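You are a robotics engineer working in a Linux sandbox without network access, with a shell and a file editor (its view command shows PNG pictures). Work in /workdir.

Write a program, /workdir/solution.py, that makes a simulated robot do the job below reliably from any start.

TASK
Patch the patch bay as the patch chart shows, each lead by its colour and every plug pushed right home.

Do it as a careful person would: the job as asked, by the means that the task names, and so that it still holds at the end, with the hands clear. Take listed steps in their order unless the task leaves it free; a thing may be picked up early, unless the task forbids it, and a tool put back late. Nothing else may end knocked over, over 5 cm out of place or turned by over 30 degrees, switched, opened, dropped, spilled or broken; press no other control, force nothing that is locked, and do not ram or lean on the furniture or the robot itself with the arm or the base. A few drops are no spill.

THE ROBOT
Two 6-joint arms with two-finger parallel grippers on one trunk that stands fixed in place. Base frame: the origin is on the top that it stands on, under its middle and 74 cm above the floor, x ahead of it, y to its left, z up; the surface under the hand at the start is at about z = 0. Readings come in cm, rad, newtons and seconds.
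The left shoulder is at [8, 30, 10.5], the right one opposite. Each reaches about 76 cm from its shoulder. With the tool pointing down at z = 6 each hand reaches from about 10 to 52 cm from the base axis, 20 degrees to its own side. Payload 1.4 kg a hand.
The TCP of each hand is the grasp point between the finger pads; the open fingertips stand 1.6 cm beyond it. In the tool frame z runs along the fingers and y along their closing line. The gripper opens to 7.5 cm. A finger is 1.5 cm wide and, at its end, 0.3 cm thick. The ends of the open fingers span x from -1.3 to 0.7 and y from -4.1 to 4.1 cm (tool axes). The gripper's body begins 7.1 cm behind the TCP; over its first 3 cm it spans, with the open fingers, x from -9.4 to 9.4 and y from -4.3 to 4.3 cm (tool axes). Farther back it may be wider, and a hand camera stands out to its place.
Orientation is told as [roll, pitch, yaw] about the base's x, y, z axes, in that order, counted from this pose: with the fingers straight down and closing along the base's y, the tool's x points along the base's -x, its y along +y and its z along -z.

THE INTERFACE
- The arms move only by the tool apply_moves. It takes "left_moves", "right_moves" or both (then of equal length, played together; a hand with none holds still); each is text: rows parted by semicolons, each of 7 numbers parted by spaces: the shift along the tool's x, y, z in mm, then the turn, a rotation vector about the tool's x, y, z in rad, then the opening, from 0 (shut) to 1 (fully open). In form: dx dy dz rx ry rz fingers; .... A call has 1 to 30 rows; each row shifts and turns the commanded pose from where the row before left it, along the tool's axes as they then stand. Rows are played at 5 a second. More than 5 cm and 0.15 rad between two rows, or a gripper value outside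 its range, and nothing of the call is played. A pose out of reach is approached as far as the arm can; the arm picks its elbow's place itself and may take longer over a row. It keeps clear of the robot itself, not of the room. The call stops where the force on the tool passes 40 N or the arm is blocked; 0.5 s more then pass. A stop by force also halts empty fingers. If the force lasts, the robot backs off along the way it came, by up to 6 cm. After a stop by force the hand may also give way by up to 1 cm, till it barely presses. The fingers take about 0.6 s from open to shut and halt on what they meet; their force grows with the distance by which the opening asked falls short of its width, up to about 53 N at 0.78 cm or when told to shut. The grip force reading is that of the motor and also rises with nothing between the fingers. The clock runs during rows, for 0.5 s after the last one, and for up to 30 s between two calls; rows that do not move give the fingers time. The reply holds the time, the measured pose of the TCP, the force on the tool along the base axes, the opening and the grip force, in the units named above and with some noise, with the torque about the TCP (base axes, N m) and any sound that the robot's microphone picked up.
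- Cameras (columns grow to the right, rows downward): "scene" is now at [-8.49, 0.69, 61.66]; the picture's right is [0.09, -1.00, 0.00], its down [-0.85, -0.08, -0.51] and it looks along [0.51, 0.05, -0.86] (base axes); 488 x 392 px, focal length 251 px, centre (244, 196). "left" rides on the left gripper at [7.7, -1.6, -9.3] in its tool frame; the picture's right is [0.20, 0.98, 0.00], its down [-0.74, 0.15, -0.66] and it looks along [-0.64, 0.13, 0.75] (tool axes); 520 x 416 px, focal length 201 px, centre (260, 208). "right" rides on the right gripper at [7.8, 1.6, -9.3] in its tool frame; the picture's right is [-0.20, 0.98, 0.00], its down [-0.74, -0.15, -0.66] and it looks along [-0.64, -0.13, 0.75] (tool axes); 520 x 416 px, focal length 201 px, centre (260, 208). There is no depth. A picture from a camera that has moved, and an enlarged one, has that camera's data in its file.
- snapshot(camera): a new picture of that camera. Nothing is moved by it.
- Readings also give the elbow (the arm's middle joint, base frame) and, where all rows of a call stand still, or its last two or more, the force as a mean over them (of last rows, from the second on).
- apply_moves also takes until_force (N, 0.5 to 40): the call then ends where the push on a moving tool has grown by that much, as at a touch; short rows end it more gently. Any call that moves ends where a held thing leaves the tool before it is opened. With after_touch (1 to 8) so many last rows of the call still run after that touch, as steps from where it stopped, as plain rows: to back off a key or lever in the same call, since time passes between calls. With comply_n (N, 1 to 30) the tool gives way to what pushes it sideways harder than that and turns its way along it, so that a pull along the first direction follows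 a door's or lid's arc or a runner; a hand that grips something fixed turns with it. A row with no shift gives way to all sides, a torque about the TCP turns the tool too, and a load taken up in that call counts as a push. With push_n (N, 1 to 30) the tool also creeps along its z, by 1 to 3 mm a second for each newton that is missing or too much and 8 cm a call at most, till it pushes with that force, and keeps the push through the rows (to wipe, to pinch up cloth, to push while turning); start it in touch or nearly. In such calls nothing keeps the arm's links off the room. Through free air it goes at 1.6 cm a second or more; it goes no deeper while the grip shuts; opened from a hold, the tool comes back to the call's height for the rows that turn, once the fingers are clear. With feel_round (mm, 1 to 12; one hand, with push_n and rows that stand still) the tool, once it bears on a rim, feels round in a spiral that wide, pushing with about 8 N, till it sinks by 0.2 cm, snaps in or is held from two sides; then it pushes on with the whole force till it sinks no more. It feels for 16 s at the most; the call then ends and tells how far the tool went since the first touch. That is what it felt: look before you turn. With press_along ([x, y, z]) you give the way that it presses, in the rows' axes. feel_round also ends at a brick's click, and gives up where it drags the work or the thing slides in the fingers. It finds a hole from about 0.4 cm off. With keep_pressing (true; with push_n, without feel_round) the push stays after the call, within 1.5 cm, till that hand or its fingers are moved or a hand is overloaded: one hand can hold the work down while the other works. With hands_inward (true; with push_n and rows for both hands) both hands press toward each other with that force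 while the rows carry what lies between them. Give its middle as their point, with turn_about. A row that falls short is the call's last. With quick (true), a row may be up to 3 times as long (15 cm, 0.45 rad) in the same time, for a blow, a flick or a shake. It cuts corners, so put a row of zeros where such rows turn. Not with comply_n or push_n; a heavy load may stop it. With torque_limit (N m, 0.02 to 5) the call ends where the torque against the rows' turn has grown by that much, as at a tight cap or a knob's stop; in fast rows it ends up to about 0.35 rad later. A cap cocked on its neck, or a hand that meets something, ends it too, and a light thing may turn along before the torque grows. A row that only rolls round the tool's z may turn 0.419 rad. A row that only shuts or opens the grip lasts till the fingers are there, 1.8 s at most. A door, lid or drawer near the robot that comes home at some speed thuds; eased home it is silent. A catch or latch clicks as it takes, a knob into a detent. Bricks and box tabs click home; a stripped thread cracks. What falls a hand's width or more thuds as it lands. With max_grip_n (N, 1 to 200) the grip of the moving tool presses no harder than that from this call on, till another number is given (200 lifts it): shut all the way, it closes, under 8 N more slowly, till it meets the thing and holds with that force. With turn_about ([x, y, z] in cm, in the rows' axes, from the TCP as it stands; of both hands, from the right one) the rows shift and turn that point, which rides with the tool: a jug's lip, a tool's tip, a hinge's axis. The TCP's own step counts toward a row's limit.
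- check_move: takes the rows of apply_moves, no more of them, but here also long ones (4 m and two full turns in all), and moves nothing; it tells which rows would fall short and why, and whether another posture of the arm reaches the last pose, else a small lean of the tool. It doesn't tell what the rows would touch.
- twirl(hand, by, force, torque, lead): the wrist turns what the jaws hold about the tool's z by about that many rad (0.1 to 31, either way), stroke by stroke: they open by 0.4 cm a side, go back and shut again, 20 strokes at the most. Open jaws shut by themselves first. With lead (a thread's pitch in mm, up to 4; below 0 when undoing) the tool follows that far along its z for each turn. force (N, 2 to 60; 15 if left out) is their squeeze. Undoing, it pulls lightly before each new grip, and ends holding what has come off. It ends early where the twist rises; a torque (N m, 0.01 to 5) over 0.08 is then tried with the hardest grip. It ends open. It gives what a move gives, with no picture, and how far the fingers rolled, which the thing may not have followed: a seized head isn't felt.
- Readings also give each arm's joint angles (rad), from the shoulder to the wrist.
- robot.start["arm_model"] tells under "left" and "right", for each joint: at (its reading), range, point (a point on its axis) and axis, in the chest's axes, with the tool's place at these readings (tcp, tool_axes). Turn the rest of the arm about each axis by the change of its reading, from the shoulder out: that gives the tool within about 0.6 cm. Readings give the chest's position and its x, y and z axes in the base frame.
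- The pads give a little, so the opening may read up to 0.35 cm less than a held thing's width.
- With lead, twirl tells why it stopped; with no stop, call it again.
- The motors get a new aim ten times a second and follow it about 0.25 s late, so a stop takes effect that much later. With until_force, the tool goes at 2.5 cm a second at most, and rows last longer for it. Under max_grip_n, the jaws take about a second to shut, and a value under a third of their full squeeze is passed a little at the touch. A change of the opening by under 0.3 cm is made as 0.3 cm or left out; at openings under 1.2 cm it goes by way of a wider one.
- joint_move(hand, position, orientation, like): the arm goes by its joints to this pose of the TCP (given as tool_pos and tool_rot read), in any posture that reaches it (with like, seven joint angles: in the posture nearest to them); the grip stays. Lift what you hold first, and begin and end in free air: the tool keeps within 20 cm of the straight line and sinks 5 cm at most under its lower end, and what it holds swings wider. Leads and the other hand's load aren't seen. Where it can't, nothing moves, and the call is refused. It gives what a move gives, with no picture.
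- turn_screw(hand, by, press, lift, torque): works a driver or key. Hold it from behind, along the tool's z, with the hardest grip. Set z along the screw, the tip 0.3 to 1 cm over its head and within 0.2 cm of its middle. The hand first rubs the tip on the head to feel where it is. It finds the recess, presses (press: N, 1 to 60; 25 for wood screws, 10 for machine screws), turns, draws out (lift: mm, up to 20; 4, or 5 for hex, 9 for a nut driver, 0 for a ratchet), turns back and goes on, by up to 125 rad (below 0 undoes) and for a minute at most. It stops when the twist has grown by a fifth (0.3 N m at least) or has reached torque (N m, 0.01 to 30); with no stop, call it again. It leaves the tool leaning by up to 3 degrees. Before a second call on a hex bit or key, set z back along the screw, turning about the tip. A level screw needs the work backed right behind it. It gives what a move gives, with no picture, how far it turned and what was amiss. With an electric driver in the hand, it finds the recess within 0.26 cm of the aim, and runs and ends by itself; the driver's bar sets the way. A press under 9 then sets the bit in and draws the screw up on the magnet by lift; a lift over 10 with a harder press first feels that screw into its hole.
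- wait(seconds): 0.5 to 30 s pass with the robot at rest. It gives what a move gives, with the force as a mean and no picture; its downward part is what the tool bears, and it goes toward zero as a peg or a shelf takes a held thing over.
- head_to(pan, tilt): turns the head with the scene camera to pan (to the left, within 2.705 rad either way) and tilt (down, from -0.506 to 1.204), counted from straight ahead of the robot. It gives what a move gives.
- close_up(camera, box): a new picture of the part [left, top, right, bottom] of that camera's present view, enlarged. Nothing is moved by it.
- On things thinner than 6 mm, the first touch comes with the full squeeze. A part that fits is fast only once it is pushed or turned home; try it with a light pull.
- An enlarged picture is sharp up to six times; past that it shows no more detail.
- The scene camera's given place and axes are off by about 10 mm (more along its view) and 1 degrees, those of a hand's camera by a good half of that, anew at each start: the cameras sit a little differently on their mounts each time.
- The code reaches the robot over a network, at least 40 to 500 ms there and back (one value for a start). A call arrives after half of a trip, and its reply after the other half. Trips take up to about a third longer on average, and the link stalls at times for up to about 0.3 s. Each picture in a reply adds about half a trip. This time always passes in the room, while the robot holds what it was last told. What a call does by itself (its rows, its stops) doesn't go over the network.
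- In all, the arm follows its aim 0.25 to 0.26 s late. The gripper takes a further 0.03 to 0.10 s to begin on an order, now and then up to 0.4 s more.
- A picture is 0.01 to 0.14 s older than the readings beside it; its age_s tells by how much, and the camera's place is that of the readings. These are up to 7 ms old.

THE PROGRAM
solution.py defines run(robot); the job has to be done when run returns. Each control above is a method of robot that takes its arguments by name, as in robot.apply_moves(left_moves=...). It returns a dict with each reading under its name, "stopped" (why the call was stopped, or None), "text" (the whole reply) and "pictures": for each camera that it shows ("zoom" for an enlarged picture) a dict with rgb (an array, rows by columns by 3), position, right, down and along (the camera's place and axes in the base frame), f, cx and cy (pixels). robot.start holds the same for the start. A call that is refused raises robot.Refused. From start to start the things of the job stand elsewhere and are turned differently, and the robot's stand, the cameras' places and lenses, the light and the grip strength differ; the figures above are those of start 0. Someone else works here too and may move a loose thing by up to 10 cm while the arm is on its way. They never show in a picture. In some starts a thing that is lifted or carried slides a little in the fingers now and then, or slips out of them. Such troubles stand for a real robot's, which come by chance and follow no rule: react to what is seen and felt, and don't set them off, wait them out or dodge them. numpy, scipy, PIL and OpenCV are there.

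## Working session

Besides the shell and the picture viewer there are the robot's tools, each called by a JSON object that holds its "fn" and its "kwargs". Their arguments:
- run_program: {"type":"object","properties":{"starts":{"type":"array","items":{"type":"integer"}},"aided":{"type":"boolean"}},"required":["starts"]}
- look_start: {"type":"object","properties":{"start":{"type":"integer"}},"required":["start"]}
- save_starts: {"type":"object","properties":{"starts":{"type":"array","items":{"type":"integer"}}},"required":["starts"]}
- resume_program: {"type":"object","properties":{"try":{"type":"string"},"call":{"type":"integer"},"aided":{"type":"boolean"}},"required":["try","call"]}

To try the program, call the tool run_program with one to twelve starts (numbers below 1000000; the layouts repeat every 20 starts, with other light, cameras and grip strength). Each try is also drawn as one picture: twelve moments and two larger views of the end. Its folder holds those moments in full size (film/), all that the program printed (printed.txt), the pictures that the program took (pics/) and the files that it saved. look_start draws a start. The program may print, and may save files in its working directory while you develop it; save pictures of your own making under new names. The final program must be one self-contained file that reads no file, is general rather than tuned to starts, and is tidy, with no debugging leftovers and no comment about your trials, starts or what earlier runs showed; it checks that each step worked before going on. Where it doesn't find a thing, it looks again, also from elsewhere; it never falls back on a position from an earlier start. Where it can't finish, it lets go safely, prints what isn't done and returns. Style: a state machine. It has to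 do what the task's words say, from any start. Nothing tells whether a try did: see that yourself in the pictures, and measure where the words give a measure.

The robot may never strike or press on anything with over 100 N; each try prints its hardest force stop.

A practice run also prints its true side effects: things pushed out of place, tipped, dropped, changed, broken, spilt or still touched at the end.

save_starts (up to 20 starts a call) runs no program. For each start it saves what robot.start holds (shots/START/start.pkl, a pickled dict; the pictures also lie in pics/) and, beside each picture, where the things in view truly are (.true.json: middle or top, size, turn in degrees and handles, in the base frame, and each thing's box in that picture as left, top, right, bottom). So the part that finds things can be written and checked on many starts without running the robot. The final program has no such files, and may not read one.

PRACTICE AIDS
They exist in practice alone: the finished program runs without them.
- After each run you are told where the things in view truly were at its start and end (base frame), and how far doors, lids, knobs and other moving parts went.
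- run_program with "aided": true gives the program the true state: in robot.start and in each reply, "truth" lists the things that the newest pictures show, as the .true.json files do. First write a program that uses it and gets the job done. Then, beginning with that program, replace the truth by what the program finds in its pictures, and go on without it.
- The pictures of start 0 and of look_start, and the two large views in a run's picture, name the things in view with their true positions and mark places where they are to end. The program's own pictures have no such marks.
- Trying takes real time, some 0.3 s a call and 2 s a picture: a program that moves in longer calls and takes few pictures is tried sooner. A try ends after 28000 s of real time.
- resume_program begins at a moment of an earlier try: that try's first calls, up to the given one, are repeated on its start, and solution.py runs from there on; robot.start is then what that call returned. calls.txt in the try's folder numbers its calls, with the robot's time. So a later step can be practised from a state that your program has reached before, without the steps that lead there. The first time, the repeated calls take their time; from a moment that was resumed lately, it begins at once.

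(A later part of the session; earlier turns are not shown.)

```bash
cd /workdir && cat src/f_arm.py; cat build.sh; nproc
```

```text
# ---------------------------------------------------------------- the arms

FINGERS_DOWN = np.diag([-1.0, 1.0, -1.0])
SHOULDER, SHOULDER_OFFSET = np.array([6.0, 30.0, 10.5]), 2.0
UPPER_ARM, FOREARM, FOREARM_BEND = 26.4, np.hypot(24.5, 6.0), np.arctan2(6.0, 24.5)
WRIST, WRIST_MOTOR = 7.4, 6.8
TCP_FROM_WRIST = np.array([4.395, 0.0, 16.63])
LOWEST = np.array([-2.583, -1.536, 0.035, -1.536, 0.035, -2.059])
HIGHEST = np.array([3.019, 2.059, 3.054, 1.536, 3.107, 2.059])
SLACK = np.array([4.5, 13, 10, 8, 8, 8]) / 1000        # how far friction keeps a joint behind its aim, rad
STIFFNESS = np.array([80, 80, 80, 10, 10, 10])         # N m / rad
STROKE, FINGER_END = 7.5, 1.6


class Setback(Exception):
    """A step didn't work. Its `strikes` tell how little use it is to try again with the plugs held as they are."""

    def __init__(self, message, strikes=1):
        super().__init__(message)
        self.strikes = strikes


class Snag(Setback):
    """A hand is held back on its way."""


def tool_axes(yaw, pitch):
    """Fingers that point along a bearing, `pitch` degrees up from straight down."""
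    return about_z(yaw) @ turn([0, -np.radians(pitch), 0]) @ FINGERS_DOWN


def shifted(pose, shift):
    return Pose(pose.p + shift, pose.R)


def placed(plug, pose):
    """A plug that is told in a pose's axes, in the base frame."""
    return Plug(pose.p + pose.R @ plug.centre, pose.R @ plug.axis, plug.score)


def within(plug, pose):
    return Plug((plug.centre - pose.p) @ pose.R, plug.axis @ pose.R, plug.score)


def between(a, b, share):
    return Pose(a.p + share * (b.p - a.p), a.R @ turn(share * rotvec(a.R.T @ b.R)))


def steps(a, b, length, angle):
    """Poses from a, which is left out, to b, no farther apart than given."""
    count = int(np.ceil(max(np.linalg.norm(b.p - a.p) / length, np.linalg.norm(rotvec(a.R.T @ b.R)) / angle, 1)))
    return [between(a, b, k / count) for k in range(1, count + 1)]


def joints_for(side, pose):
    """Joint angles for a pose of the left (1) or right (-1) tool; those of the stretched arm if it is too far."""
    x, z = pose.R[:, 0], pose.R[:, 2]
    wrist = pose.p - pose.R @ TCP_FROM_WRIST - SHOULDER * [1, side, 1]
    azimuth = np.arctan2(wrist[1], wrist[0])
    out = np.array([np.cos(azimuth), np.sin(azimuth), 0])
    dip = np.arctan2(-z[2], z @ out)
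    r, h = wrist @ out - SHOULDER_OFFSET - WRIST * np.cos(dip), wrist[2] + WRIST * np.sin(dip)
    span = np.hypot(r, h)
    rise = np.arctan2(h, r) + np.arccos(min((span ** 2 + UPPER_ARM ** 2 - FOREARM ** 2) / (2 * span * UPPER_ARM), 1))
    fore = FOREARM_BEND - np.arctan2(h - UPPER_ARM * np.sin(rise), r - UPPER_ARM * np.cos(rise))
    under = -np.sin(dip) * out - np.cos(dip) * UP
    roll = np.arctan2(-pose.R[:, 1] @ under, x @ under)
    swing = np.arcsin(np.clip(z[1] * out[0] - z[0] * out[1], -1, 1))
    return np.array([-side * azimuth, np.pi / 2 - rise, fore + rise, dip - fore, np.pi / 2 + side * swing, -side * roll])


def leeway(q):
    """How far the joints stay from their ends and the elbow from being stretched, in rad."""
    return min((q - LOWEST).min(), (HIGHEST - q).min(), q[2] - FOREARM_BEND - 0.3)


def links(side, q):
    """The places of the elbow, the forearm's end, the wrist and its motor, and the tool's pose, at these joint angles."""
    out = np.array([np.cos(q[0]), -side * np.sin(q[0]), 0])

    def ray(rise):
        return np.cos(rise) * out + np.sin(rise) * UP

    fore = q[1] + q[2] - np.pi / 2
    dip, swing, roll = fore + q[3], side * (q[4] - np.pi / 2), -side * q[5]
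    elbow = SHOULDER * [1, side, 1] + SHOULDER_OFFSET * out + UPPER_ARM * ray(np.pi / 2 - q[1])
    end = elbow + FOREARM * ray(FOREARM_BEND - fore)
    wrist = end + WRIST * ray(-dip)
    z = np.cos(swing) * ray(-dip) + np.sin(swing) * np.array([-out[1], out[0], 0])
    under = ray(-dip - np.pi / 2)
    x = np.cos(roll) * under + np.sin(roll) * np.cross(z, under)
    axes = np.column_stack([x, np.cross(z, x), z])
    return (elbow, end, wrist, wrist - WRIST_MOTOR * under), Pose(wrist + axes @ TCP_FROM_WRIST, axes)


def pose_at(side, q):
    return links(side, np.clip(q, LOWEST + 0.005, HIGHEST - 0.005))[1]


def eased(side, pose):
    """The pose, leaned toward or away from the shoulder as little as it takes to be within reach."""
    level = unit(np.cross(UP, pose.p - SHOULDER * [1, side, 1]))
    leaned = (Pose(pose.p, turn(np.radians(a) * level) @ pose.R) for a in sorted(range(-45, 46, 3), key=abs))
    return next((other for other in leaned if leeway(joints_for(side, other)) > 0.04), pose)


class Link:
    """The robot, its latest readings and the moves of one arm or both."""

    def __init__(self, robot):
        self.robot, self.readings = robot, robot.start
        self.snapped = False   # whether a snap has been heard since this was last cleared
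        # What a step may raise when it fails, or when a picture makes no sense.
        self.troubles = (Setback, robot.Refused, ValueError, cv2.error)

    def listen(self, reply):
        self.snapped |= 'snap' in re.findall(r'\w+', reply['text'])
        return reply

    def play(self, moves, free=True):
        """Sends each arm through its aims, one a row. Unless the way should be free, it just ends where the arm can't go on."""
        moves = {arm: [aim for a, b in zip([arm.aim, *aims], aims) for aim in steps(a, b, 4.8, 0.145)]
                 for arm, aims in moves.items()}
        count = max(len(aims) for aims in moves.values())
        for first in range(0, count, 30):
            parts = {arm: (aims + aims[-1:] * count)[first:min(first + 30, count)] for arm, aims in moves.items()}
            self.readings = self.listen(self.robot.apply_moves(**{arm.key: arm.rows(aims) for arm, aims in parts.items()}))
            short = re.search(r'out of reach\D*(\d+)', self.readings['text'])
            stop = self.readings['stopped'] or ('out of reach' if short else '')
            for arm, aims in parts.items():
                arm.aim = aims[-1]
                note_move(arm, self.readings)  #DBG
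                if stop:
                    arm.aim = aims[:int(short[1])][-1] if short and not free else arm.pose
            if not free and (short or 'force' in stop):
                return
            if stop:
                raise Setback(f'a move was cut short: {stop}')

    def follow(self, ways, free=True, push=None):
        """Takes each arm's tool through its poses. `push` is a force for it to bear on what it meets."""
        self.play({arm: arm.aims(poses, push) for arm, poses in ways.items()}, free)
        for arm in ways if free else ():
            if np.linalg.norm(arm.aim.p - arm.pose.p) > 4.5:
                arm.relax()
                raise Snag(f'something holds the {arm.hand} hand back', 2)
            q = joints_for(arm.side, arm.pose)
            lag = np.clip(joints_for(arm.side, arm.aim) - q, -1.3 * SLACK, 1.3 * SLACK)
            arm.aim = links(arm.side, q + lag)[1]

    def picture(self, camera, box=None):
        if box is None:
            return self.listen(self.robot.snapshot(camera=camera))['pictures'][camera]
        return self.listen(self.robot.close_up(camera=camera, box=box))['pictures']['zoom']


def zoom_box(view, pixels, margin):
    """A box of the picture's shape that holds these pixels, or as many of them as the picture does."""
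    low = np.clip(np.min(pixels, axis=0) - margin, 0, view.size)
    high = np.clip(np.max(pixels, axis=0) + margin, 0, view.size)
    half = view.size / 2 * np.clip(np.max((high - low) / view.size), 1 / 6, 1)
    middle = np.clip((low + high) / 2, half, view.size - half)
    return [int(x) for x in (*(middle - half), *(middle + half))]


class Arm:
    """One arm with its camera. Aims lead the wanted poses by the joints' friction and give."""

    def __init__(self, link, hand):
        self.link, self.hand, self.key, self.side = link, hand, f'{hand}_moves', 1 if hand == 'left' else -1
        self.aim, self.opening = self.pose, 1.0
        self.load = None       # the plug in the fingers, in the tool's axes
        picture = link.readings['pictures'][hand]
        self.tone = white_balance(picture)
        self.lens = View(picture).within(self.pose)
        self.mount = np.zeros(3)

    @property
    def pose(self):
        position, angles = (self.link.readings[f'{self.hand}_tool_{key}'] for key in ('pos', 'rot'))
        return Pose(np.array(position), Rotation.from_euler('xyz', angles).as_matrix() @ FINGERS_DOWN)

    @property
    def gap(self):
        return self.link.readings[f'{self.hand}_finger_gap']

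    def look(self, points=None, margin=0.0):
        """A view in the tool's axes; enlarged around these points of it, with a margin in cm, if any."""
        box = None
        if points is not None:
            points = np.atleast_2d(points) - self.mount
            scale = self.lens.f / np.linalg.norm(points[0] - self.lens.eye)
            box = zoom_box(self.lens, self.lens.project(points), margin * scale)
        view = View(self.link.picture(self.hand, box), self.tone)
        view.eye, view.axes = self.lens.eye + self.mount, self.lens.axes
        return view

    def rows(self, aims):
        """The text that takes the commanded pose through these aims."""
        rows = ([*10 * (b.p - a.p) @ a.R, *rotvec(a.R.T @ b.R), self.opening] for a, b in zip([self.aim, *aims], aims))
        return ';'.join(' '.join(f'{x:.5f}' for x in row) for row in rows)

    def reaches(self, poses):
        """Whether the robot lets the tool go through these poses."""
        some = poses[::-1][::-(-len(poses) // 30)][::-1]
        return 'every row is in reach' in self.link.robot.check_move(**{self.key: self.rows(some)})['text']

    def aims(self, poses, push):
        """What to ask of the arm for the tool to go through these poses."""
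        path = np.array([joints_for(self.side, pose) for pose in (self.pose, *poses)])
        aims = []
        for k in range(1, len(path)):
            lead = SLACK * np.tanh((path[min(k + 2, len(path) - 1)] - path[max(k - 3, 0)]) / 0.002)
            if push is not None:
                lead = self.give(path[k], push)
            aims.append(pose_at(self.side, path[k] + lead))
        return aims + aims[-1:]

    def follow(self, poses, free=True, push=None):
        self.link.follow({self: poses}, free, push)

    def give(self, q, force):
        """How far each joint gives way under a force at the TCP."""
        here = links(self.side, q)[1].p
        levers = np.array([links(self.side, q + step)[1].p - here for step in 1e-5 * np.eye(6)]) / 1e-3
        return levers @ force / STIFFNESS

    def glide(self, pose, step=1.5, free=True):
        """A straight move at `step` cm a row."""
        self.follow(steps(self.pose, pose, step, 0.06 * step), free=free)

    def settle(self, pose):
        """A short move that is repeated till the tool is there."""
        for _ in range(4):
            self.glide(pose, 0.7)
            if np.linalg.norm(self.pose.p - pose.p) < 0.4:
                return

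    def swing_to(self, pose):
        """Goes to a pose in any posture that reaches it."""
        angles = Rotation.from_matrix(pose.R @ FINGERS_DOWN).as_euler('xyz')
        self.link.readings = self.link.robot.joint_move(hand=self.hand, position=list(pose.p), orientation=list(angles))
        self.aim = self.pose

    def relax(self):
        """Takes off any push."""
        self.link.play({self: steps(self.aim, self.pose, 2.0, 0.08)}, free=False)

    def grip(self, gap):
        self.opening = min(gap / STROKE, 1.0)
        self.link.play({self: [self.aim] * 2}, free=False)


#!/bin/bash
cd /workdir
if [ "$1" = final ]; then cat src/[a-k]_*.py | grep -v '#DBG' > solution.py; else cat src/[a-y]_*.py $1 > solution.py; fi
python -m pyflakes solution.py 2>/dev/null; python -c "import solution"
2
```

```bash
cd /workdir && cat runs/047_start309/printed.txt | head -40; echo ----; for s in 304 305 306 307 308 310 311 312 313; do echo == $s; cat runs/047_start$s/printed.txt | cut -c1-150; done; sed -n 120,353p src/h_eyes.py
```

```text
Chart (back jack, front jack): {'red': (1, 3), 'blue': (2, 1), 'yellow': (3, 5), 'green': (5, 2), 'white': (6, 4)}
ENTER: the yellow plug has left the fingers
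TAKE: a move was cut short: stopped in row 2 (left hand): the force on the tool passed its limit at 46 N (the readings are from after the stop) (hand on the other arm); the commanded pose is now the measured one
DRAW: a move was cut short: stopped in row 12 (left hand): the arm was blocked; the commanded pose is now the measured one
DRAW: something holds the left hand back
DRAW: something holds the left hand back
RECOVER: something holds the left hand back
SURVEY: the bay isn't in view
SURVEY: the bay isn't in view
SURVEY: the bay isn't in view
SURVEY: the bay isn't in view
SURVEY: the bay isn't in view
Not done: red in back jack 1, red in front jack 3, blue in back jack 2, blue in front jack 1, yellow in back jack 3, yellow in front jack 5, green in back jack 5, green in front jack 2, white in back jack 6, white in front jack 4
----
== 304
Chart (back jack, front jack): {'red': (1, 3), 'blue': (2, 1), 'yellow': (3, 5), 'green': (5, 2), 'white': (6, 4)}
PICK: the right hand hasn't got the yellow plug: its fingers are 0.0 cm apart
PICK: the right hand hasn't got the yellow plug: its fingers are 0.0 cm apart
PICK: a move was cut short: out of reach
APPROACH: the yellow plug isn't where it was seen
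PULL: the blue plug doesn't go home
PULL: the green plug doesn't go home
All leads are patched.
== 305
Chart (back jack, front jack): {'red': (1, 3), 'blue': (2, 1), 'yellow': (3, 5), 'green': (5, 2), 'white': (6, 4)}
STRETCH: the loose plug is too near the other hand
PICK: the yellow plug isn't under the hand
PICK: the yellow plug isn't under the hand
PICK: the right hand hasn't got the yellow plug: its fingers are 0.0 cm apart
PULL: the green plug doesn't go home
PICK: the yellow plug isn't under the hand
All leads are patched.
== 306
Chart (back jack, front jack): {'red': (1, 3), 'blue': (2, 1), 'yellow': (3, 5), 'green': (5, 2), 'white': (6, 4)}
APPROACH: the blue plug isn't where it was seen
APPROACH: the blue plug isn't where it was seen
APPROACH: the blue plug isn't where it was seen
APPROACH: the blue plug isn't where it was seen
APPROACH: the blue plug isn't where it was seen
All leads are patched.
== 307
Chart (back jack, front jack): {'red': (1, 3), 'blue': (2, 1), 'yellow': (3, 5), 'green': (5, 2), 'white': (6, 4)}
TAKE: the left hand doesn't get round the red plug
TAKE: the left hand doesn't get round the red plug
TAKE: the left hand doesn't get round the red plug
PULL: the green plug doesn't go home
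PULL: the white plug doesn't go home
PULL: the white plug doesn't go home
All leads are patched.
== 308
Chart (back jack, front jack): {'red': (1, 3), 'blue': (2, 1), 'yellow': (3, 5), 'green': (5, 2), 'white': (6, 4)}
TAKE: the right hand doesn't get round the blue plug
TAKE: the right hand doesn't get round the blue plug
TAKE: the right hand doesn't get round the blue plug
STRETCH: the loose plug is too near the other hand
STRETCH: the loose plug is too near the other hand
STRETCH: the loose plug is too near the other hand
APPROACH: the red plug lies where the right hand cannot take it
All leads are patched.
== 310
Chart (back jack, front jack): {'red': (1, 3), 'blue': (2, 1), 'yellow': (3, 5), 'green': (5, 2), 'white': (6, 4)}
All leads are patched.
== 311
Chart (back jack, front jack): {'red': (1, 3), 'blue': (2, 1), 'yellow': (3, 5), 'green': (5, 2), 'white': (6, 4)}
APPROACH: the yellow plug isn't where it was seen
APPROACH: the yellow plug isn't where it was seen
PULL: the yellow plug doesn't go home
ENTER: the yellow plug has left the fingers
STRETCH: the loose plug is too near the other hand
STRETCH: the loose plug is too near the other hand
OFFER: there is no room to hand the plug over
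OFFER: there is no room to hand the plug over
OFFER: there is no room to hand the plug over
OFFER: there is no room to hand the plug over
OFFER: there is no room to hand the plug over
OFFER: there is no room to hand the plug over
OFFER: there is no room to hand the plug over
OFFER: there is no room to hand the plug over
OFFER: there is no room to hand the plug over
OFFER: there is no room to hand the plug over
PICK: a move was cut short: out of reach
APPROACH: the white plug lies where the left hand cannot take it
APPROACH: the white plug lies where the left hand cannot take it
All leads are patched.
== 312
Chart (back jack, front jack): {'red': (1, 3), 'blue': (2, 1), 'yellow': (3, 5), 'green': (5, 2), 'white': (6, 4)}
STRETCH: the loose plug is too near the other hand
APPROACH: a move was cut short: out of reach
All leads are patched.
== 313
Chart (back jack, front jack): {'red': (1, 3), 'blue': (2, 1), 'yellow': (3, 5), 'green': (5, 2), 'white': (6, 4)}
PULL: the red plug doesn't go home
APPROACH: a move was cut short: out of reach
ENTER: the white plug doesn't find its jack
ENTER: the white plug doesn't find its jack
All leads are patched.
                        np.zeros(3), loss='soft_l1')
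    note('mount', arm.hand, fit.x, fit.fun)  #DBG
    if np.abs(fit.fun).max() > 5 or np.linalg.norm(fit.x) > 2.5:
        return False
    arm.mount = arm.mount + fit.x
    return True


def rest_height(axes):
    """How high the barrel's middle is when a plug with that axis rests on its barrel or on its tip."""
    return np.maximum(BARREL_RADIUS + BARREL_HALF * np.abs(axes[..., 2]), PIN_RADIUS - TIP * axes[..., 2])


def match_lying(view, colour, guess, reach):
    """The pose of a plug near a guess in a close view. Its cable may hold its rear up."""
    def unlikely(centres, axes):
        return 0.02 * (centres[:, 2] - rest_height(axes)) ** 2 + 0.05 * np.abs(axes[:, 2]) + 0.2 * np.maximum(axes[:, 2], 0)

    level = fan(heading(bearing(guess.axis)), UP, np.arange(-42, 43, 6))
    found = find_plugs(view, colour, guess.centre, UP, np.vstack([level, unit(level - 0.35 * UP), -level]),
                       lambda points: np.linalg.norm(points - guess.centre, axis=1) < reach, 0.15, 0.3)
    like, fits = view.likeness(colour), []
    for rough, slope, ahead, lift in itertools.product(found[:2], (0, 0.2, 0.5), (0, 0.5), (-0.3, 0.7)):
        axis = unit(heading(bearing(rough.axis)) - slope * UP)
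        centre = view.on_plane(view.project(rough.centre + ahead * rough.axis), UP * (rest_height(axis) + lift))
        if rough.score > 0.6 * found[0].score:
            fits.append(match_plug(view, like, Plug(centre, axis, 0.0), unlikely))
    best = max(fits, key=lambda plug: plug.score - 0.03 * flat_distance(plug.centre, guess.centre), default=None)
    if best is not None and colour == 'white':
        backward = (unit(heading(bearing(-best.axis)) - slope * UP) for slope in (0, 0.25, 0.5))
        best = max([best, *(match_plug(view, like, Plug(best.centre, axis, 0.0), unlikely) for axis in backward)],
                   key=lambda plug: plug.score + 0.15 * (gleam(view, plug) - gleam(view, plug._replace(axis=-plug.axis))))
    note('lying', [round(p.score, 2) for p in fits], best and (best.centre, best.axis))  #DBG
    mark(view, 'lying', [best] if best else [], guess=guess, colour=colour)  #DBG
    if best is None or best.score < 0.4:
        return None
    return best._replace(centre=np.array([*best.centre[:2], rest_height(best.axis)]))


def sight_lying(arm, colour, guess):
    """A lying plug's pose from a hand's close look."""
    expected = within(guess, arm.pose)
    return match_lying(arm.look([expected.centre + 0.8 * expected.axis], 4.4).placed(arm.pose), colour, guess, 2.4)


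def match_offered(view, colour, guess, reach):
    """The pose of an upright plug within `reach` of a guess, in a close view; None if none shows clearly."""
    def unlikely(centres, axes):
        """How the plug leans toward the camera is left for last, as it shows least."""
        return (0.04 * np.sum((centres - guess.centre) ** 2, axis=1) / reach ** 2
                + 1 - axes @ guess.axis + 1.5 * ((axes - guess.axis) @ sight) ** 2)

    like, sight = view.likeness(colour, upright=True), unit(guess.centre - view.eye)
    aside = unit(np.cross(sight, guess.axis))
    grid = np.mgrid[-reach:reach:0.15, -reach:reach:0.3, -12:13:6].reshape(3, -1).T
    centres, axes = guess.centre + grid[:, :2] @ [aside, np.cross(aside, sight)], fan(guess.axis, sight, grid[:, 2])
    logs = cv2.GaussianBlur(view.logs, (0, 0), 0.09 * view.f / np.linalg.norm(guess.centre - view.eye))
    worths = contour_worths(view, like, logs, centres, axes, 0.18) - unlikely(centres, axes)
    starts, fits = [], []
    for k in np.argsort(-worths):
        if len(starts) < 4 and all(np.linalg.norm(centres[k] - other.centre) > 0.7 for other in starts):
            starts.append(Plug(centres[k], axes[k], 0.0))
    for start in starts:
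        rough = match_plug(view, like, start, unlikely)
        fit = fit_plug(view, like, rough, (0.8, 0.03), (0.2, 0.12, 0.08))
        fits.append(fit._replace(score=0.7 * rough.score + 0.3 * fit.score))
    best = max(fits, key=lambda plug: plug.score)
    leans = fit_leans(view, like, best, fan(best.axis, aside, np.arange(-28, 29, 7)))
    plug = max(leans, key=lambda plug: plug.score - 0.2 * np.linalg.norm(plug.axis - guess.axis))
    note('sight', [round(p.score, 2) for p in fits], plug.centre - guess.centre, plug.axis, [round(100 * p.score) for p in leans])  #DBG
    mark(view, 'offer', [plug], guess=guess, colour=colour, reach=reach)  #DBG
    return plug if best.score > 0.63 else None


def sight_offered(arm, colour, guess, reach):
    """The pose of the plug that the other hand holds up, from a hand's close look."""
    expected = within(guess, arm.pose)
    view = arm.look([expected.centre + 1.2 * expected.axis], reach + 3.0)
    return match_offered(view.placed(arm.pose), colour, guess, reach)


class Held:
    """The plug in the hand that plugs it in, in that tool's axes, as its camera shows it."""

    def __init__(self, arm, colour, plug):
        self.arm, self.colour, self.plug = arm, colour, plug
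        self.views, self.clarity = [], 0.0     # the close looks since it last moved, and the best one's score

    @property
    def root(self):
        return self.plug.centre + BARREL_HALF * self.plug.axis

    @property
    def tip(self):
        return self.plug.centre + TIP * self.plug.axis

    def follow(self, view, creeping):
        """Finds the barrel's front again. Tells whether it shows.

        Where a cable hides its rim, the plug is taken to have stayed, or at most to have crept a little.
        """
        like = view.likeness(self.colour, upright=True)
        stayed = rim_share(view, like, self.plug)
        if stayed > 0.5:
            note('follow', round(stayed, 2), 'stayed')  #DBG
            return True
        guesses = [self.plug._replace(centre=self.plug.centre + d * self.plug.axis) for d in (0, -0.5, 0.5, -1.0, 1.0)]
        fits = [fit_plug(view, like, self.plug, (0.3, 0.03), (0.25, 0.12, 0.08), True)]
        fits += [fit_plug(view, like, guess, (0.4, 0.08), held=True) for guess in guesses]
        shares = [rim_share(view, like, fit) for fit in fits]
        best = np.argmax(np.add(shares, [0.1, 0, 0, 0, 0, 0]))
        fit = fits[best]
        if shares[best] < max(0.7, stayed + 0.3) or fit.score < 0.65:
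            fit = fits[0]
            jump = np.cross(fit.centre + BARREL_HALF * fit.axis - self.root, unit(self.root - view.eye))
            if not creeping or fit.score < 0.4 or np.linalg.norm(jump) > 0.3:
                note('follow', round(stayed, 2), 'hidden', round(shares[best], 2), round(fit.score, 2))  #DBG
                return False
        note('follow', round(stayed, 2), round(shares[best], 2), round(fit.score, 2), fit.centre + BARREL_HALF * fit.axis - self.root, 'MOVED')  #DBG
        self.plug, self.views = fit, []
        return True

    def measure(self):
        """Looks closely at the plug while its tip is in free air. A look that is partly blocked doesn't replace a clear one."""
        if not 0.9 < self.arm.gap < 1.6:
            raise Setback(f'the {self.colour} plug has left the fingers')
        view = self.arm.look([self.root - self.plug.axis, self.root + PIN_LENGTH * HELD_AXES[-1]], 0.9)
        if not self.follow(view, not self.views):
            mark(view, 'held', [self.plug], colour=self.colour)  #DBG
            return
        like = view.likeness(self.colour, upright=True)
        barrels = fit_leans(view, like, self.plug, HELD_AXES, True)
        clarity, known = max(barrel.score for barrel in barrels), self.clarity * bool(self.views)
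        if clarity < known - 0.03:
            mark(view, 'held', [self.plug], colour=self.colour); note('held unclear', round(clarity, 2), round(known, 2))  #DBG
            return
        self.views, self.clarity = self.views + [view], max(clarity, known)
        fits = [(barrel.score, aim_at_tip(self.views, barrel, 0.035)) for barrel in barrels if barrel.score > clarity - 0.17]
        plug = max(fits, key=lambda fit: 1.5 * fit[0] + fit[1].score - 0.2 * np.linalg.norm(fit[1].axis - self.plug.axis))[1]
        self.plug = aim_at_tip(self.views, fit_plug(view, like, plug, (0.5, 0.003), (0.08,), True), 0.03)
        mark(view, 'held', [self.plug], colour=self.colour)  #DBG
        note('held', self.plug.centre, np.degrees([np.arctan2(*self.plug.axis[[0, 2]]), self.plug.axis[1]]), 'tip', self.tip, round(self.plug.score, 2), [round(100 * p.score) for p in barrels])  #DBG


class Target:
    """A jack as the plugging hand's camera shows it.

    The hand is turned a few degrees from its readings; `skew` is that turn, found by the level panel.
    """

    def __init__(self, arm, room, print_, jack):
        self.arm, self.room, self.print_, self.jack = arm, room, print_, jack
        self.panel, self.skew = room.bay, np.eye(3)

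    @property
    def mouth(self):
        return self.panel.p + self.panel.R @ JACKS[self.jack]

    @property
    def hand(self):
        pose = self.arm.pose
        return Pose(pose.p, self.skew @ pose.R)

    def offset(self, point):
        """Where a point of the tool is, from the jack's mouth."""
        return self.hand.p + self.hand.R @ point - self.mouth

    def depth(self, plug):
        """How deep a held plug is in the jack, by where the camera's line to the barrel's rim passes over it."""
        eye = self.offset(self.arm.lens.eye + self.arm.mount)
        rim = self.offset(plug.centre + BARREL_HALF * plug.axis) + BARREL_RADIUS * heading(bearing(eye))
        return PIN_LENGTH - eye[2] + (eye[2] - rim[2]) * (np.hypot(*eye[:2]) - BARREL_RADIUS) / flat_distance(rim, eye)

    def standing(self, depth):
        """A plug that stands so deep in the jack, in the tool's axes."""
        return within(Plug(self.mouth + (TIP - depth) * UP, -UP, 1.0), self.hand)

    def pose(self, plug, yaw, height, aside=0.0):
        """The pose to ask of the arm for the plug's tip to stand at that height over the jack."""
        pose = over_jack(self.panel, self.jack, plug, yaw, height)
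        return Pose(pose.p + aside, self.skew.T @ pose.R)

    def adopt(self, panel, hand):
        upright = turn_onto(panel.R[:, 2], UP)
        self.skew = upright @ self.skew
        self.panel = Pose(hand.p + upright @ (panel.p - hand.p), upright @ panel.R)

    def search(self):
        """Finds the panel in the whole picture, though the bay may have been moved. Tells whether it did."""
        def merit(fit):
            return fit[1] + 2.5 * ends_seen(view, fit[0]) + (flat_distance(fit[0].p, self.panel.p) < 2.8)

        hand, patches = self.hand, JACK_PATCHES + LABEL_PATCHES
        view = self.arm.look().placed(hand)
        found = [fit_panel(view, self.print_, patches, self.panel, (1, 0.05))]
        for reach, yaws in ((3, (-4, 0, 4)), (13, range(-20, 21, 5))):
            turns = [turn(np.radians(angles)) for angles in itertools.product((-4, 0, 4), (-4, 0, 4), yaws)]
            poses = [Pose(hand.p + Q @ (self.panel.p - hand.p), Q @ self.panel.R) for Q in turns]
            found.append(locate_panel(view, self.print_, poses, reach, (1.0, 0.06)))
            best = max(found, key=lambda fit: fit[1])[0]
            found += [fit_panel(view, self.print_, patches, shifted(best, y * best.R[:, 1]), (1, 0.03)) for y in (-8, -4, 4, 8)]
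            found.sort(key=merit, reverse=True)
            panel, worth = found[0]
            rival = max([merit(fit) for fit in found if flat_distance(fit[0].p, panel.p) > 2], default=0)
            note('search', reach, round(worth, 1), round(merit(found[0]), 1), round(rival, 1), panel.p - self.panel.p, np.degrees(rotvec(panel.R @ self.panel.R.T)))  #DBG
            if worth > 3.2 and merit(found[0]) > max(rival + 1.5, 7):
                mark(view, 'panel', panel=panel)  #DBG
                self.adopt(panel, hand)
                return True
        mark(view, 'nopanel', panel=panel)  #DBG
        return False

    def look(self, held=None, creeping=False):
        """A look at the jack and a plug at it. Tells whether the panel is about where it was thought to be."""
        hand = self.hand
        inward = self.panel.p + self.panel.R @ (JACKS[self.jack] * [0, 0.7, 0])
        spots = (np.array([self.mouth, inward]) - hand.p) @ hand.R
        close = self.arm.look([*spots, HOLD + HELD.axis], 3.0)
        if held is not None:
            held.follow(close, creeping)
        patches = JACK_PATCHES + LABEL_PATCHES
        fits = [fit_panel(close.placed(hand), self.print_, patches, self.panel, (0.5, 0.015))]
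        if fits[0][1] < 4:
            fits.append(fit_panel(self.arm.look().placed(hand), self.print_, patches, self.panel, (0.5, 0.015)))
        panel, worth = max(fits, key=lambda fit: fit[1])
        shift = np.linalg.norm(panel.p + panel.R @ JACKS[self.jack] - self.mouth)
        found = worth > 1.3 and shift < 0.25 + 0.3 * worth
        if found:
            self.adopt(panel, hand)
        mark(close.placed(self.hand), 'jack', [placed(held.plug, self.hand)] if held else [], self.panel, self.mouth, colour=held and held.colour)  #DBG
        note('jack', found, round(worth, 1), round(shift, 2), *(('tip', self.offset(held.tip), 'root', self.offset(held.root)) if held else ()), 'skew', np.degrees(rotvec(self.skew)))  #DBG
        return found
```

```bash
cd /workdir && ls runs/047_start309 | head; wc -l runs/047_start309/calls.txt; sed -n 1,6p runs/047_start309/calls.txt | cut -c1-250; grep -n -i "left the\|slip\|leaves" runs/047_start309/calls.txt | cut -c1-300 | head; cat src/a_head.py | sed -n 1,83p; grep -n "^[A-Z_, ]* = " src/g_plan.py src/c_plug.py src/d_bay.py | cut -c1-190
```

```text
calls.txt
film
film.png
pics
printed.txt
solution.py
173 runs/047_start309/calls.txt
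1 0.1 s check_move
2 3.6 s apply_moves
3 4.6 s apply_moves
4 4.7 s close_up
5 6.1 s apply_moves
6 6.1 s close_up
"""Patches a patch bay as its chart shows.

One hand, the giver, picks a lying plug by its pin and stands it up. The other, the taker, takes it by
the barrel, finds the jack with its own camera and rocks the plug in under a firm push until it snaps
home. Meanwhile the giver holds the lead's second plug, so that it can't swing out of reach.
Lengths are in cm, in the robot's base frame unless a name says otherwise.
"""
import contextlib
import copy
import enum
import functools
import itertools
import re
from collections import Counter, namedtuple

import cv2
import numpy as np
from scipy.optimize import least_squares
from scipy.signal import detrend
from scipy.spatial.transform import Rotation

UP = np.array([0.0, 0.0, 1.0])

# A plug: a pin, then a barrel. It is told by the barrel's middle and the direction of the pin.
PIN_LENGTH, PIN_RADIUS = 3.0, 0.32
BARREL_HALF, BARREL_RADIUS = 1.6, 0.7
TIP = BARREL_HALF + PIN_LENGTH
# Their profiles, as (place along the axis, radius).
BARREL = [(-BARREL_HALF, 0.54), (0.18 - BARREL_HALF, BARREL_RADIUS), (BARREL_HALF - 0.02, BARREL_RADIUS)]
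PIN = [(BARREL_HALF, PIN_RADIUS), (TIP - 0.14, PIN_RADIUS), (TIP, 0.2)]
Plug = namedtuple('Plug', 'centre axis score')

# The bay, in its own axes: x to the back, y to the left, z up, from the middle of the panel.
PANEL_Z = 5.8
BAY_HALF = np.array([6.7, 13.8])
JACKS = np.array([[[x, 10.0 - 4.0 * column, 0.0] for column in range(6)] for x in (2.5, -2.5)])
Pose = namedtuple('Pose', 'p R')


def unit(v):
    v = np.asarray(v, float)
    return v / np.linalg.norm(v, axis=-1, keepdims=True)


def turn(rotvec):
    return Rotation.from_rotvec(rotvec).as_matrix()


def rotvec(matrix):
    return Rotation.from_matrix(matrix).as_rotvec()


def turn_onto(a, b):
    """The smallest rotation that takes the unit vector a to b."""
    w = np.cross(a, b)
    return turn(w * np.arctan2(np.linalg.norm(w), a @ b) / max(np.linalg.norm(w), 1e-9))


def heading(degrees):
    a = np.radians(degrees)
    return np.stack([np.cos(a), np.sin(a), 0 * a], -1)


def bearing(v):
    return float(np.degrees(np.arctan2(v[1], v[0])))


def about_z(degrees):
    return turn(np.radians(degrees) * UP)


def flat_distance(a, b):
    return float(np.hypot(a[0] - b[0], a[1] - b[1]))


def rear(plug):
    return plug.centre - BARREL_HALF * plug.axis


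def ramp(x, low, high):
    return np.clip((x - low) / (high - low), 0, 1)


src/g_plan.py:3:PIN_GAP, BARREL_GAP, TIGHT_GAP, LOOKING_GAP, WIDE_GAP, LETTING_GAP = 2.2, 2.8, 2.0, 3.5, 5.0, 2.5
src/g_plan.py:4:PIN_GRIP = TIP - 0.45                  # where along a plug the TCP stands to take its pin
src/g_plan.py:5:HOLD = np.array([0.2, 0.0, 0.7])       # the barrel's middle in the hand that plugs it in
src/g_plan.py:6:HOLD_ANGLE = 30                        # between that hand's fingers and the plug, in degrees
src/g_plan.py:7:CABLE = 32.0                           # how far a plug has to go to draw all of its lead along
src/g_plan.py:8:HELD = Plug(HOLD, np.array([np.sin(np.radians(HOLD_ANGLE)), 0, np.cos(np.radians(HOLD_ANGLE))]), 1.0)
src/g_plan.py:9:BOARD_HALF = 19.5                      # half the width of the chart's board
src/g_plan.py:10:TETHER = 21.0                          # how far a plug can be taken from its lead's other one
src/g_plan.py:11:TAUT = 27.0                            # how far it can be before the lead is strained
src/g_plan.py:12:HANG_Z = 33.0                          # the height from which a lead hangs free
src/g_plan.py:13:DRAG = 28.0                            # how far its upper plug is then taken aside on the way down
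src/g_plan.py:14:SPAN = 18.0                            # how far behind that the lower one comes to lie
src/g_plan.py:15:CRAMPED = 15.0                         # nearer than this, the hand that holds the upper one may be in the way
src/g_plan.py:17:SCATTER, SCATTER_WEIGHTS = np.array([(0, 0, 0), (-2, 5, 20), (-2, -5, -20), (5, 0, 0)]), np.array([0.35, 0.25, 0.25, 0.15])
src/g_plan.py:18:ARCH = 10.0                            # how high over the panel a patched lead stands
src/g_plan.py:19:BOOT = 1.4                             # how far a plug is stiff behind its barrel
src/g_plan.py:20:PUSHES = (14, 18, 20, 22, 24)          # newtons, one for each round of rocking a plug in
src/g_plan.py:21:WHIMS = 5000                           # the most choices that one decision has
src/g_plan.py:23:TRUNK = np.array([(2.9, y, 3.7, 9.8) for y in (30, -30)] + [(0, 0, z, 4.5) for z in range(4, 45, 4)])
src/d_bay.py:3:PRINT_HALF, PRINT_SCALE = np.array([7.5, 14.5]), 16
src/d_bay.py:5:JACK_PATCHES = [(x, y, 1.0, 1.0) for x, y, _ in JACKS.reshape(-1, 3)]
src/d_bay.py:6:LABEL_PATCHES = [(x + 2.0 * np.sign(x), y, 0.875, 1.875) for x, y, _ in JACKS.reshape(-1, 3)]
```

```bash
cd /workdir && awk '{printf "%s:%s:%s  ", $1,$2,substr($4,1,5)}' runs/047_start309/calls.txt | fold -w 200; echo; ls -v runs/047_start309/pics | grep png | tr '\n' ' '
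```

```text
1:0.1:check  2:3.6:apply  3:4.6:apply  4:4.7:close  5:6.1:apply  6:6.1:close  7:6.3:check  8:10.0:apply  9:11.0:apply  10:11.1:close  11:12.5:apply  12:12.5:close  13:13.8:head_  14:13.9:snaps  15:14.
1:snaps  16:14.9:close  17:15.3:close  18:15.5:close  19:15.9:close  20:16.0:close  21:23.9:check  22:27.5:apply  23:27.5:snaps  24:29.4:apply  25:29.4:close  26:32.4:apply  27:33.5:apply  28:34.7:app
ly  29:34.9:check  30:36.1:apply  31:36.2:check  32:40.7:apply  33:40.8:check  34:45.8:apply  35:45.8:close  36:48.6:apply  37:48.6:close  38:51.0:apply  39:51.1:close  40:53.1:apply  41:53.1:close  4
2:60.0:apply  43:61.1:apply  44:62.7:apply  45:62.8:check  46:68.3:apply  47:68.4:close  48:72.2:apply  49:74.6:apply  50:77.0:apply  51:78.5:apply  52:81.3:apply  53:87.8:apply  54:87.9:close  55:88.
0:close  56:92.9:check  57:98.7:apply  58:98.8:snaps  59:100.5:apply  60:100.5:close  61:103.8:apply  62:105.0:apply  63:106.1:apply  64:110.4:apply  65:110.5:close  66:111.3:snaps  67:113.9:apply  68
:114.0:close  69:115.0:close  70:117.1:apply  71:117.1:close  72:118.0:close  73:119.5:apply  74:119.5:close  75:121.6:apply  76:121.7:close  77:123.3:apply  78:124.1:apply  79:124.8:apply  80:126.0:a
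pply  81:127.4:apply  82:127.4:check  83:131.2:apply  84:131.4:check  85:132.6:apply  86:132.7:check  87:135.4:apply  88:135.5:check  89:140.0:apply  90:140.1:close  91:142.5:apply  92:142.6:close  93
:144.8:apply  94:144.9:close  95:147.1:apply  96:147.1:close  97:149.1:apply  98:149.9:apply  99:151.0:apply  100:152.4:apply  101:152.5:check  102:157.1:apply  103:157.8:apply  104:158.1:check  105:1
59.6:apply  106:159.7:check  107:164.7:apply  108:164.7:close  109:167.4:apply  110:167.4:close  111:169.9:apply  112:170.0:close  113:172.1:apply  114:172.2:close  115:174.6:apply  116:175.8:apply  1
17:177.3:apply  118:177.4:check  119:182.9:apply  120:183.0:close  121:186.0:apply  122:188.4:apply  123:190.8:apply  124:194.2:apply  125:195.0:apply  126:195.7:apply  127:197.5:apply  128:200.3:appl
y  129:206.8:apply  130:208.2:apply  131:209.1:apply  132:209.9:apply  133:212.6:apply  134:214.9:apply  135:217.3:apply  136:219.7:apply  137:222.6:apply  138:229.2:apply  139:230.9:apply  140:231.7:
apply  141:232.4:apply  142:232.7:check  143:238.2:apply  144:239.6:apply  145:240.7:apply  146:242.1:apply  147:242.2:check  148:247.5:apply  149:247.6:close  150:248.0:snaps  151:248.8:close  152:24
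9.9:apply  153:250.7:apply  154:250.7:close  155:251.2:snaps  156:252.0:close  157:253.1:apply  158:253.9:apply  159:253.9:close  160:254.4:snaps  161:255.2:close  162:256.3:apply  163:257.1:apply  16
4:257.1:close  165:257.6:snaps  166:258.4:close  167:259.4:apply  168:260.2:apply  169:260.2:close  170:260.6:snaps  171:261.4:close  172:262.4:apply  173:263.1:apply  
000_left.png 000_right.png 000_scene.png 004_zoom.png 007_zoom.png 011_zoom.png 014_zoom.png 016_scene.png 017_scene.png 018_zoom.png 019_zoom.png 020_zoom.png 021_zoom.png 022_zoom.png 026_right.png 029_zoom.png 042_zoom.png 044_zoom.png 047_zoom.png 049_zoom.png 057_zoom.png 067_zoom.png 068_zoom.png 073_right.png 075_zoom.png 081_zoom.png 083_left.png 085_zoom.png 086_zoom.png 089_zoom.png 090_zoom.png 092_zoom.png 094_zoom.png 111_zoom.png 113_zoom.png 115_zoom.png 117_zoom.png 131_zoom.png 134_zoom.png 136_zoom.png 138_zoom.png 145_zoom.png 179_zoom.png 180_scene.png 181_zoom.png 184_zoom.png 185_scene.png 186_zoom.png 189_zoom.png 190_scene.png 191_zoom.png 194_zoom.png 195_scene.png 196_zoom.png 199_zoom.png 200_scene.png 201_zoom.png 
```

```bash
cd /workdir && cat > solution.py <<'E'
def run(robot):
    print(robot.start['text'])
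E
```

```text
(no output)
```

{"fn": "resume_program", "kwargs": {"try": "047_start309", "call": 77}}

```text
start 309: the program ran to its end; ended at 123 s after 0 calls; force stops 0; side effects: pb yellow b is still touched; pb yellow a is still touched; pb yellow lead is still touched; picture: runs/048_start309/film.png
truly, at the start (base frame, cm): red lead middle [34.7, 25.9, 0.3]; red plug middle [23.6, 29.3, 0.7], turned -96.0 degrees; red plug middle [23.1, 24.9, 0.7], turned -96.0 degrees; blue lead middle [44.9, 32.6, 0.3]; blue plug middle [34.7, 38.1, 0.7], turned -107.0 degrees; blue plug middle [33.4, 33.9, 0.7], turned -107.0 degrees; yellow lead middle [33.5, -14.5, 0.3]; yellow plug middle [22.3, -11.2, 0.7], turned -96.0 degrees; yellow plug middle [21.9, -15.6, 0.7], turned -96.0 degrees; green lead middle [47.1, -22.3, 0.3]; green plug middle [35.7, -21.2, 0.7], turned -68.0 degrees; green plug middle [37.3, -25.3, 0.7], turned -68.0 degrees; white lead middle [40.2, 46.4, 0.3]; white plug middle [28.8, 48.9, 0.7], turned -91.0 degrees; white plug middle [28.7, 44.5, 0.7], turned -91.0 degrees; tailpiece middle [43.1, -34.0, 0.7], turned -90.0 degrees
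truly, at the end (base frame, cm): red lead middle [34.7, 25.9, 0.3]; red plug middle [23.6, 29.3, 0.7], turned -96.0 degrees; red plug middle [23.1, 24.9, 0.7], turned -96.0 degrees; blue lead middle [44.9, 32.6, 0.3]; blue plug middle [34.7, 38.1, 0.7], turned -107.0 degrees; blue plug middle [33.4, 33.9, 0.7], turned -107.0 degrees; yellow lead middle [31.8, 3.4, 12.7]; yellow plug middle [22.4, -8.5, 11.3], turned 80.0 degrees; yellow plug middle [32.2, 8.8, 8.8], turned 134.0 degrees; green lead middle [47.1, -22.3, 0.3]; green plug middle [35.7, -21.2, 0.7], turned -68.0 degrees; white lead middle [40.2, 46.4, 0.3]; white plug middle [28.8, 48.9, 0.7], turned -91.0 degrees; white plug middle [28.7, 44.5, 0.7], turned -91.0 degrees; patch bay middle [30.1, 7.1, 3.1], turned -78.0 degrees; guitar bridge middle [30.5, -34.0, 0.7], turned -90.0 degrees
clock: 123.3
left_tool_pos: [33.93, 9.43, 11.32]
left_tool_rot: [0.15, -0.602, -0.265]
left_force: [-2.1, 4.2, -15.2]
left_torque: [0.19, -0.13, 0.01]
left_finger_gap: 0.29
left_grip_force: 52.8
left_joint angles: [0.778, 0.007, 0.0, 1.922, 0.744, 1.988, 0.459]
left_elbow: [7.6, 28.5, 36.91]
right_tool_pos: [21.3, -10.4, 11.64]
right_tool_rot: [0.009, -0.424, 1.05]
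right_force: [-1.6, -0.2, -1.0]
right_torque: [0.0, 0.03, -0.08]
right_finger_gap: 0.5
right_grip_force: 52.9
right_joint angles: [0.883, -0.312, 0.0, 2.135, 0.902, 1.494, -0.152]
right_elbow: [2.11, -34.71, 35.62]
left joints allow a turn about the tool's z of: [2.618, -1.571]
chest position: [-0.0, 0.01, 10.49]
chest axes: [[1.0, 0.0, -0.0001], [0.0, 1.0, 0.0], [0.0001, 0.0, 1.0]]
head pan, tilt: [-0.002, 0.948]
```

```bash
cd /workdir && cp final_047.py solution.py; cat runs/047_start307/pics/018_zoom.json; echo; wc -l runs/047_start307/calls.txt; ls runs/047_start307/pics/*.png | wc -l; cat mt.py; ls runs/047_start307/film
```

```text
{"position": [-7.85, 0.01, 62.31], "right": [0.0003, -1.0, 0.0], "down": [-0.8132, -0.0002, -0.5819], "along": [0.5819, 0.0002, -0.8132], "f": 984.0, "cx": 267.5, "cy": 240.4, "age_s": 0.044}
1045 runs/047_start307/calls.txt
473
#!/usr/bin/env python3
"""mt.py out cols scale files... : montage"""
import sys, cv2, numpy as np, os
out, cols, sc = sys.argv[1], int(sys.argv[2]), float(sys.argv[3])
ims=[]
for f in sys.argv[4:]:
    im=cv2.imread(f)
    im=cv2.resize(im,None,fx=sc,fy=sc,interpolation=cv2.INTER_AREA if sc<1 else cv2.INTER_CUBIC)
    cv2.putText(im,os.path.basename(f)[:-4],(3,14),0,0.45,(0,255,255),1)
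    ims.append(im)
H=max(i.shape[0] for i in ims); W=max(i.shape[1] for i in ims)
rows=(len(ims)+cols-1)//cols
M=np.zeros((rows*H,cols*W,3),np.uint8)
for k,i in enumerate(ims):
    M[(k//cols)*H:(k//cols)*H+i.shape[0],(k%cols)*W:(k%cols)*W+i.shape[1]]=i
cv2.imwrite(out,M)
00_0s.png
01_31s.png
02_90s.png
03_134s.png
04_229s.png
05_325s.png
06_508s.png
07_698s.png
08_860s.png
09_1008s.png
10_1245s.png
11_1387s.png
```

View /workdir/runs/047_start307/film.png

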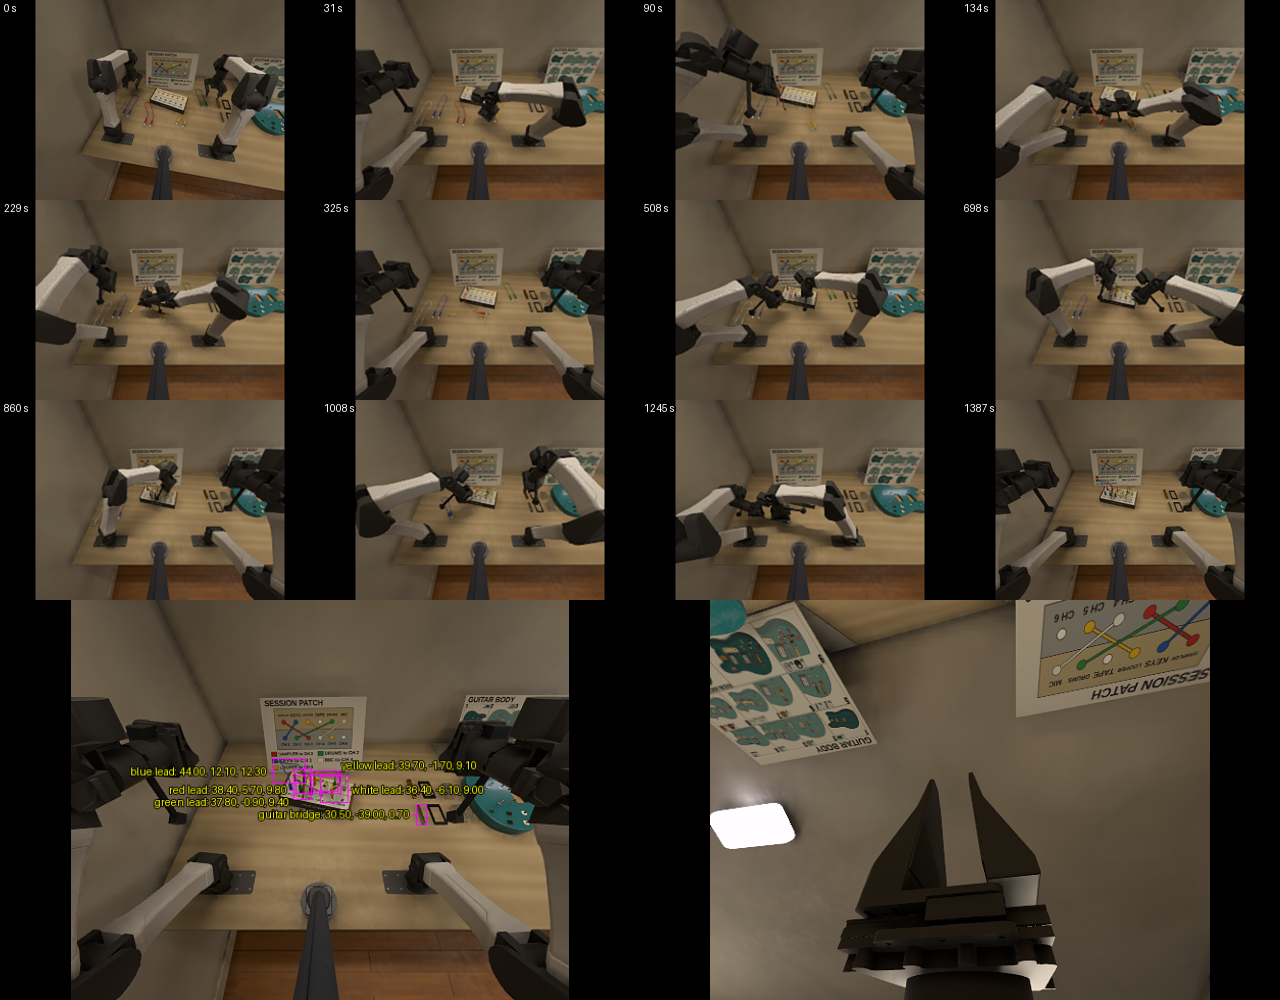

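```bash
cd /workdir && cat > v/t80.py <<'E'
import glob, re, sys, cv2, numpy as np
run=sys.argv[1]; t0,t1=float(sys.argv[2]),float(sys.argv[3])
calls=[l.split() for l in open(run+'/calls.txt')]
pc=[(int(c[0]),float(c[1])) for c in calls if c[3] in('close_up','snapshot')]
pics=sorted(glob.glob(run+'/pics/*.png'),key=lambda f:int(re.findall(r'(\d+)_\w+.png',f)[0]))[3:]
print(len(pc),len(pics))
ims=[]
for (n,t),f in zip(pc,pics):
    if t0<=t<=t1:
        im=cv2.resize(cv2.imread(f),(156,125),interpolation=cv2.INTER_AREA); cv2.putText(im,f'{n} {t:.0f}',(2,12),0,0.45,(0,255,255),1); ims.append(im)
cols=10
while len(ims)%cols: ims.append(np.zeros_like(ims[0]))
cv2.imwrite('v/a.png',np.vstack([np.hstack(ims[i:i+cols]) for i in range(0,len(ims),cols)]))
E
rm -f v/a.png; python3 v/t80.py runs/047_start307 660 900
```

```text
470 470
```

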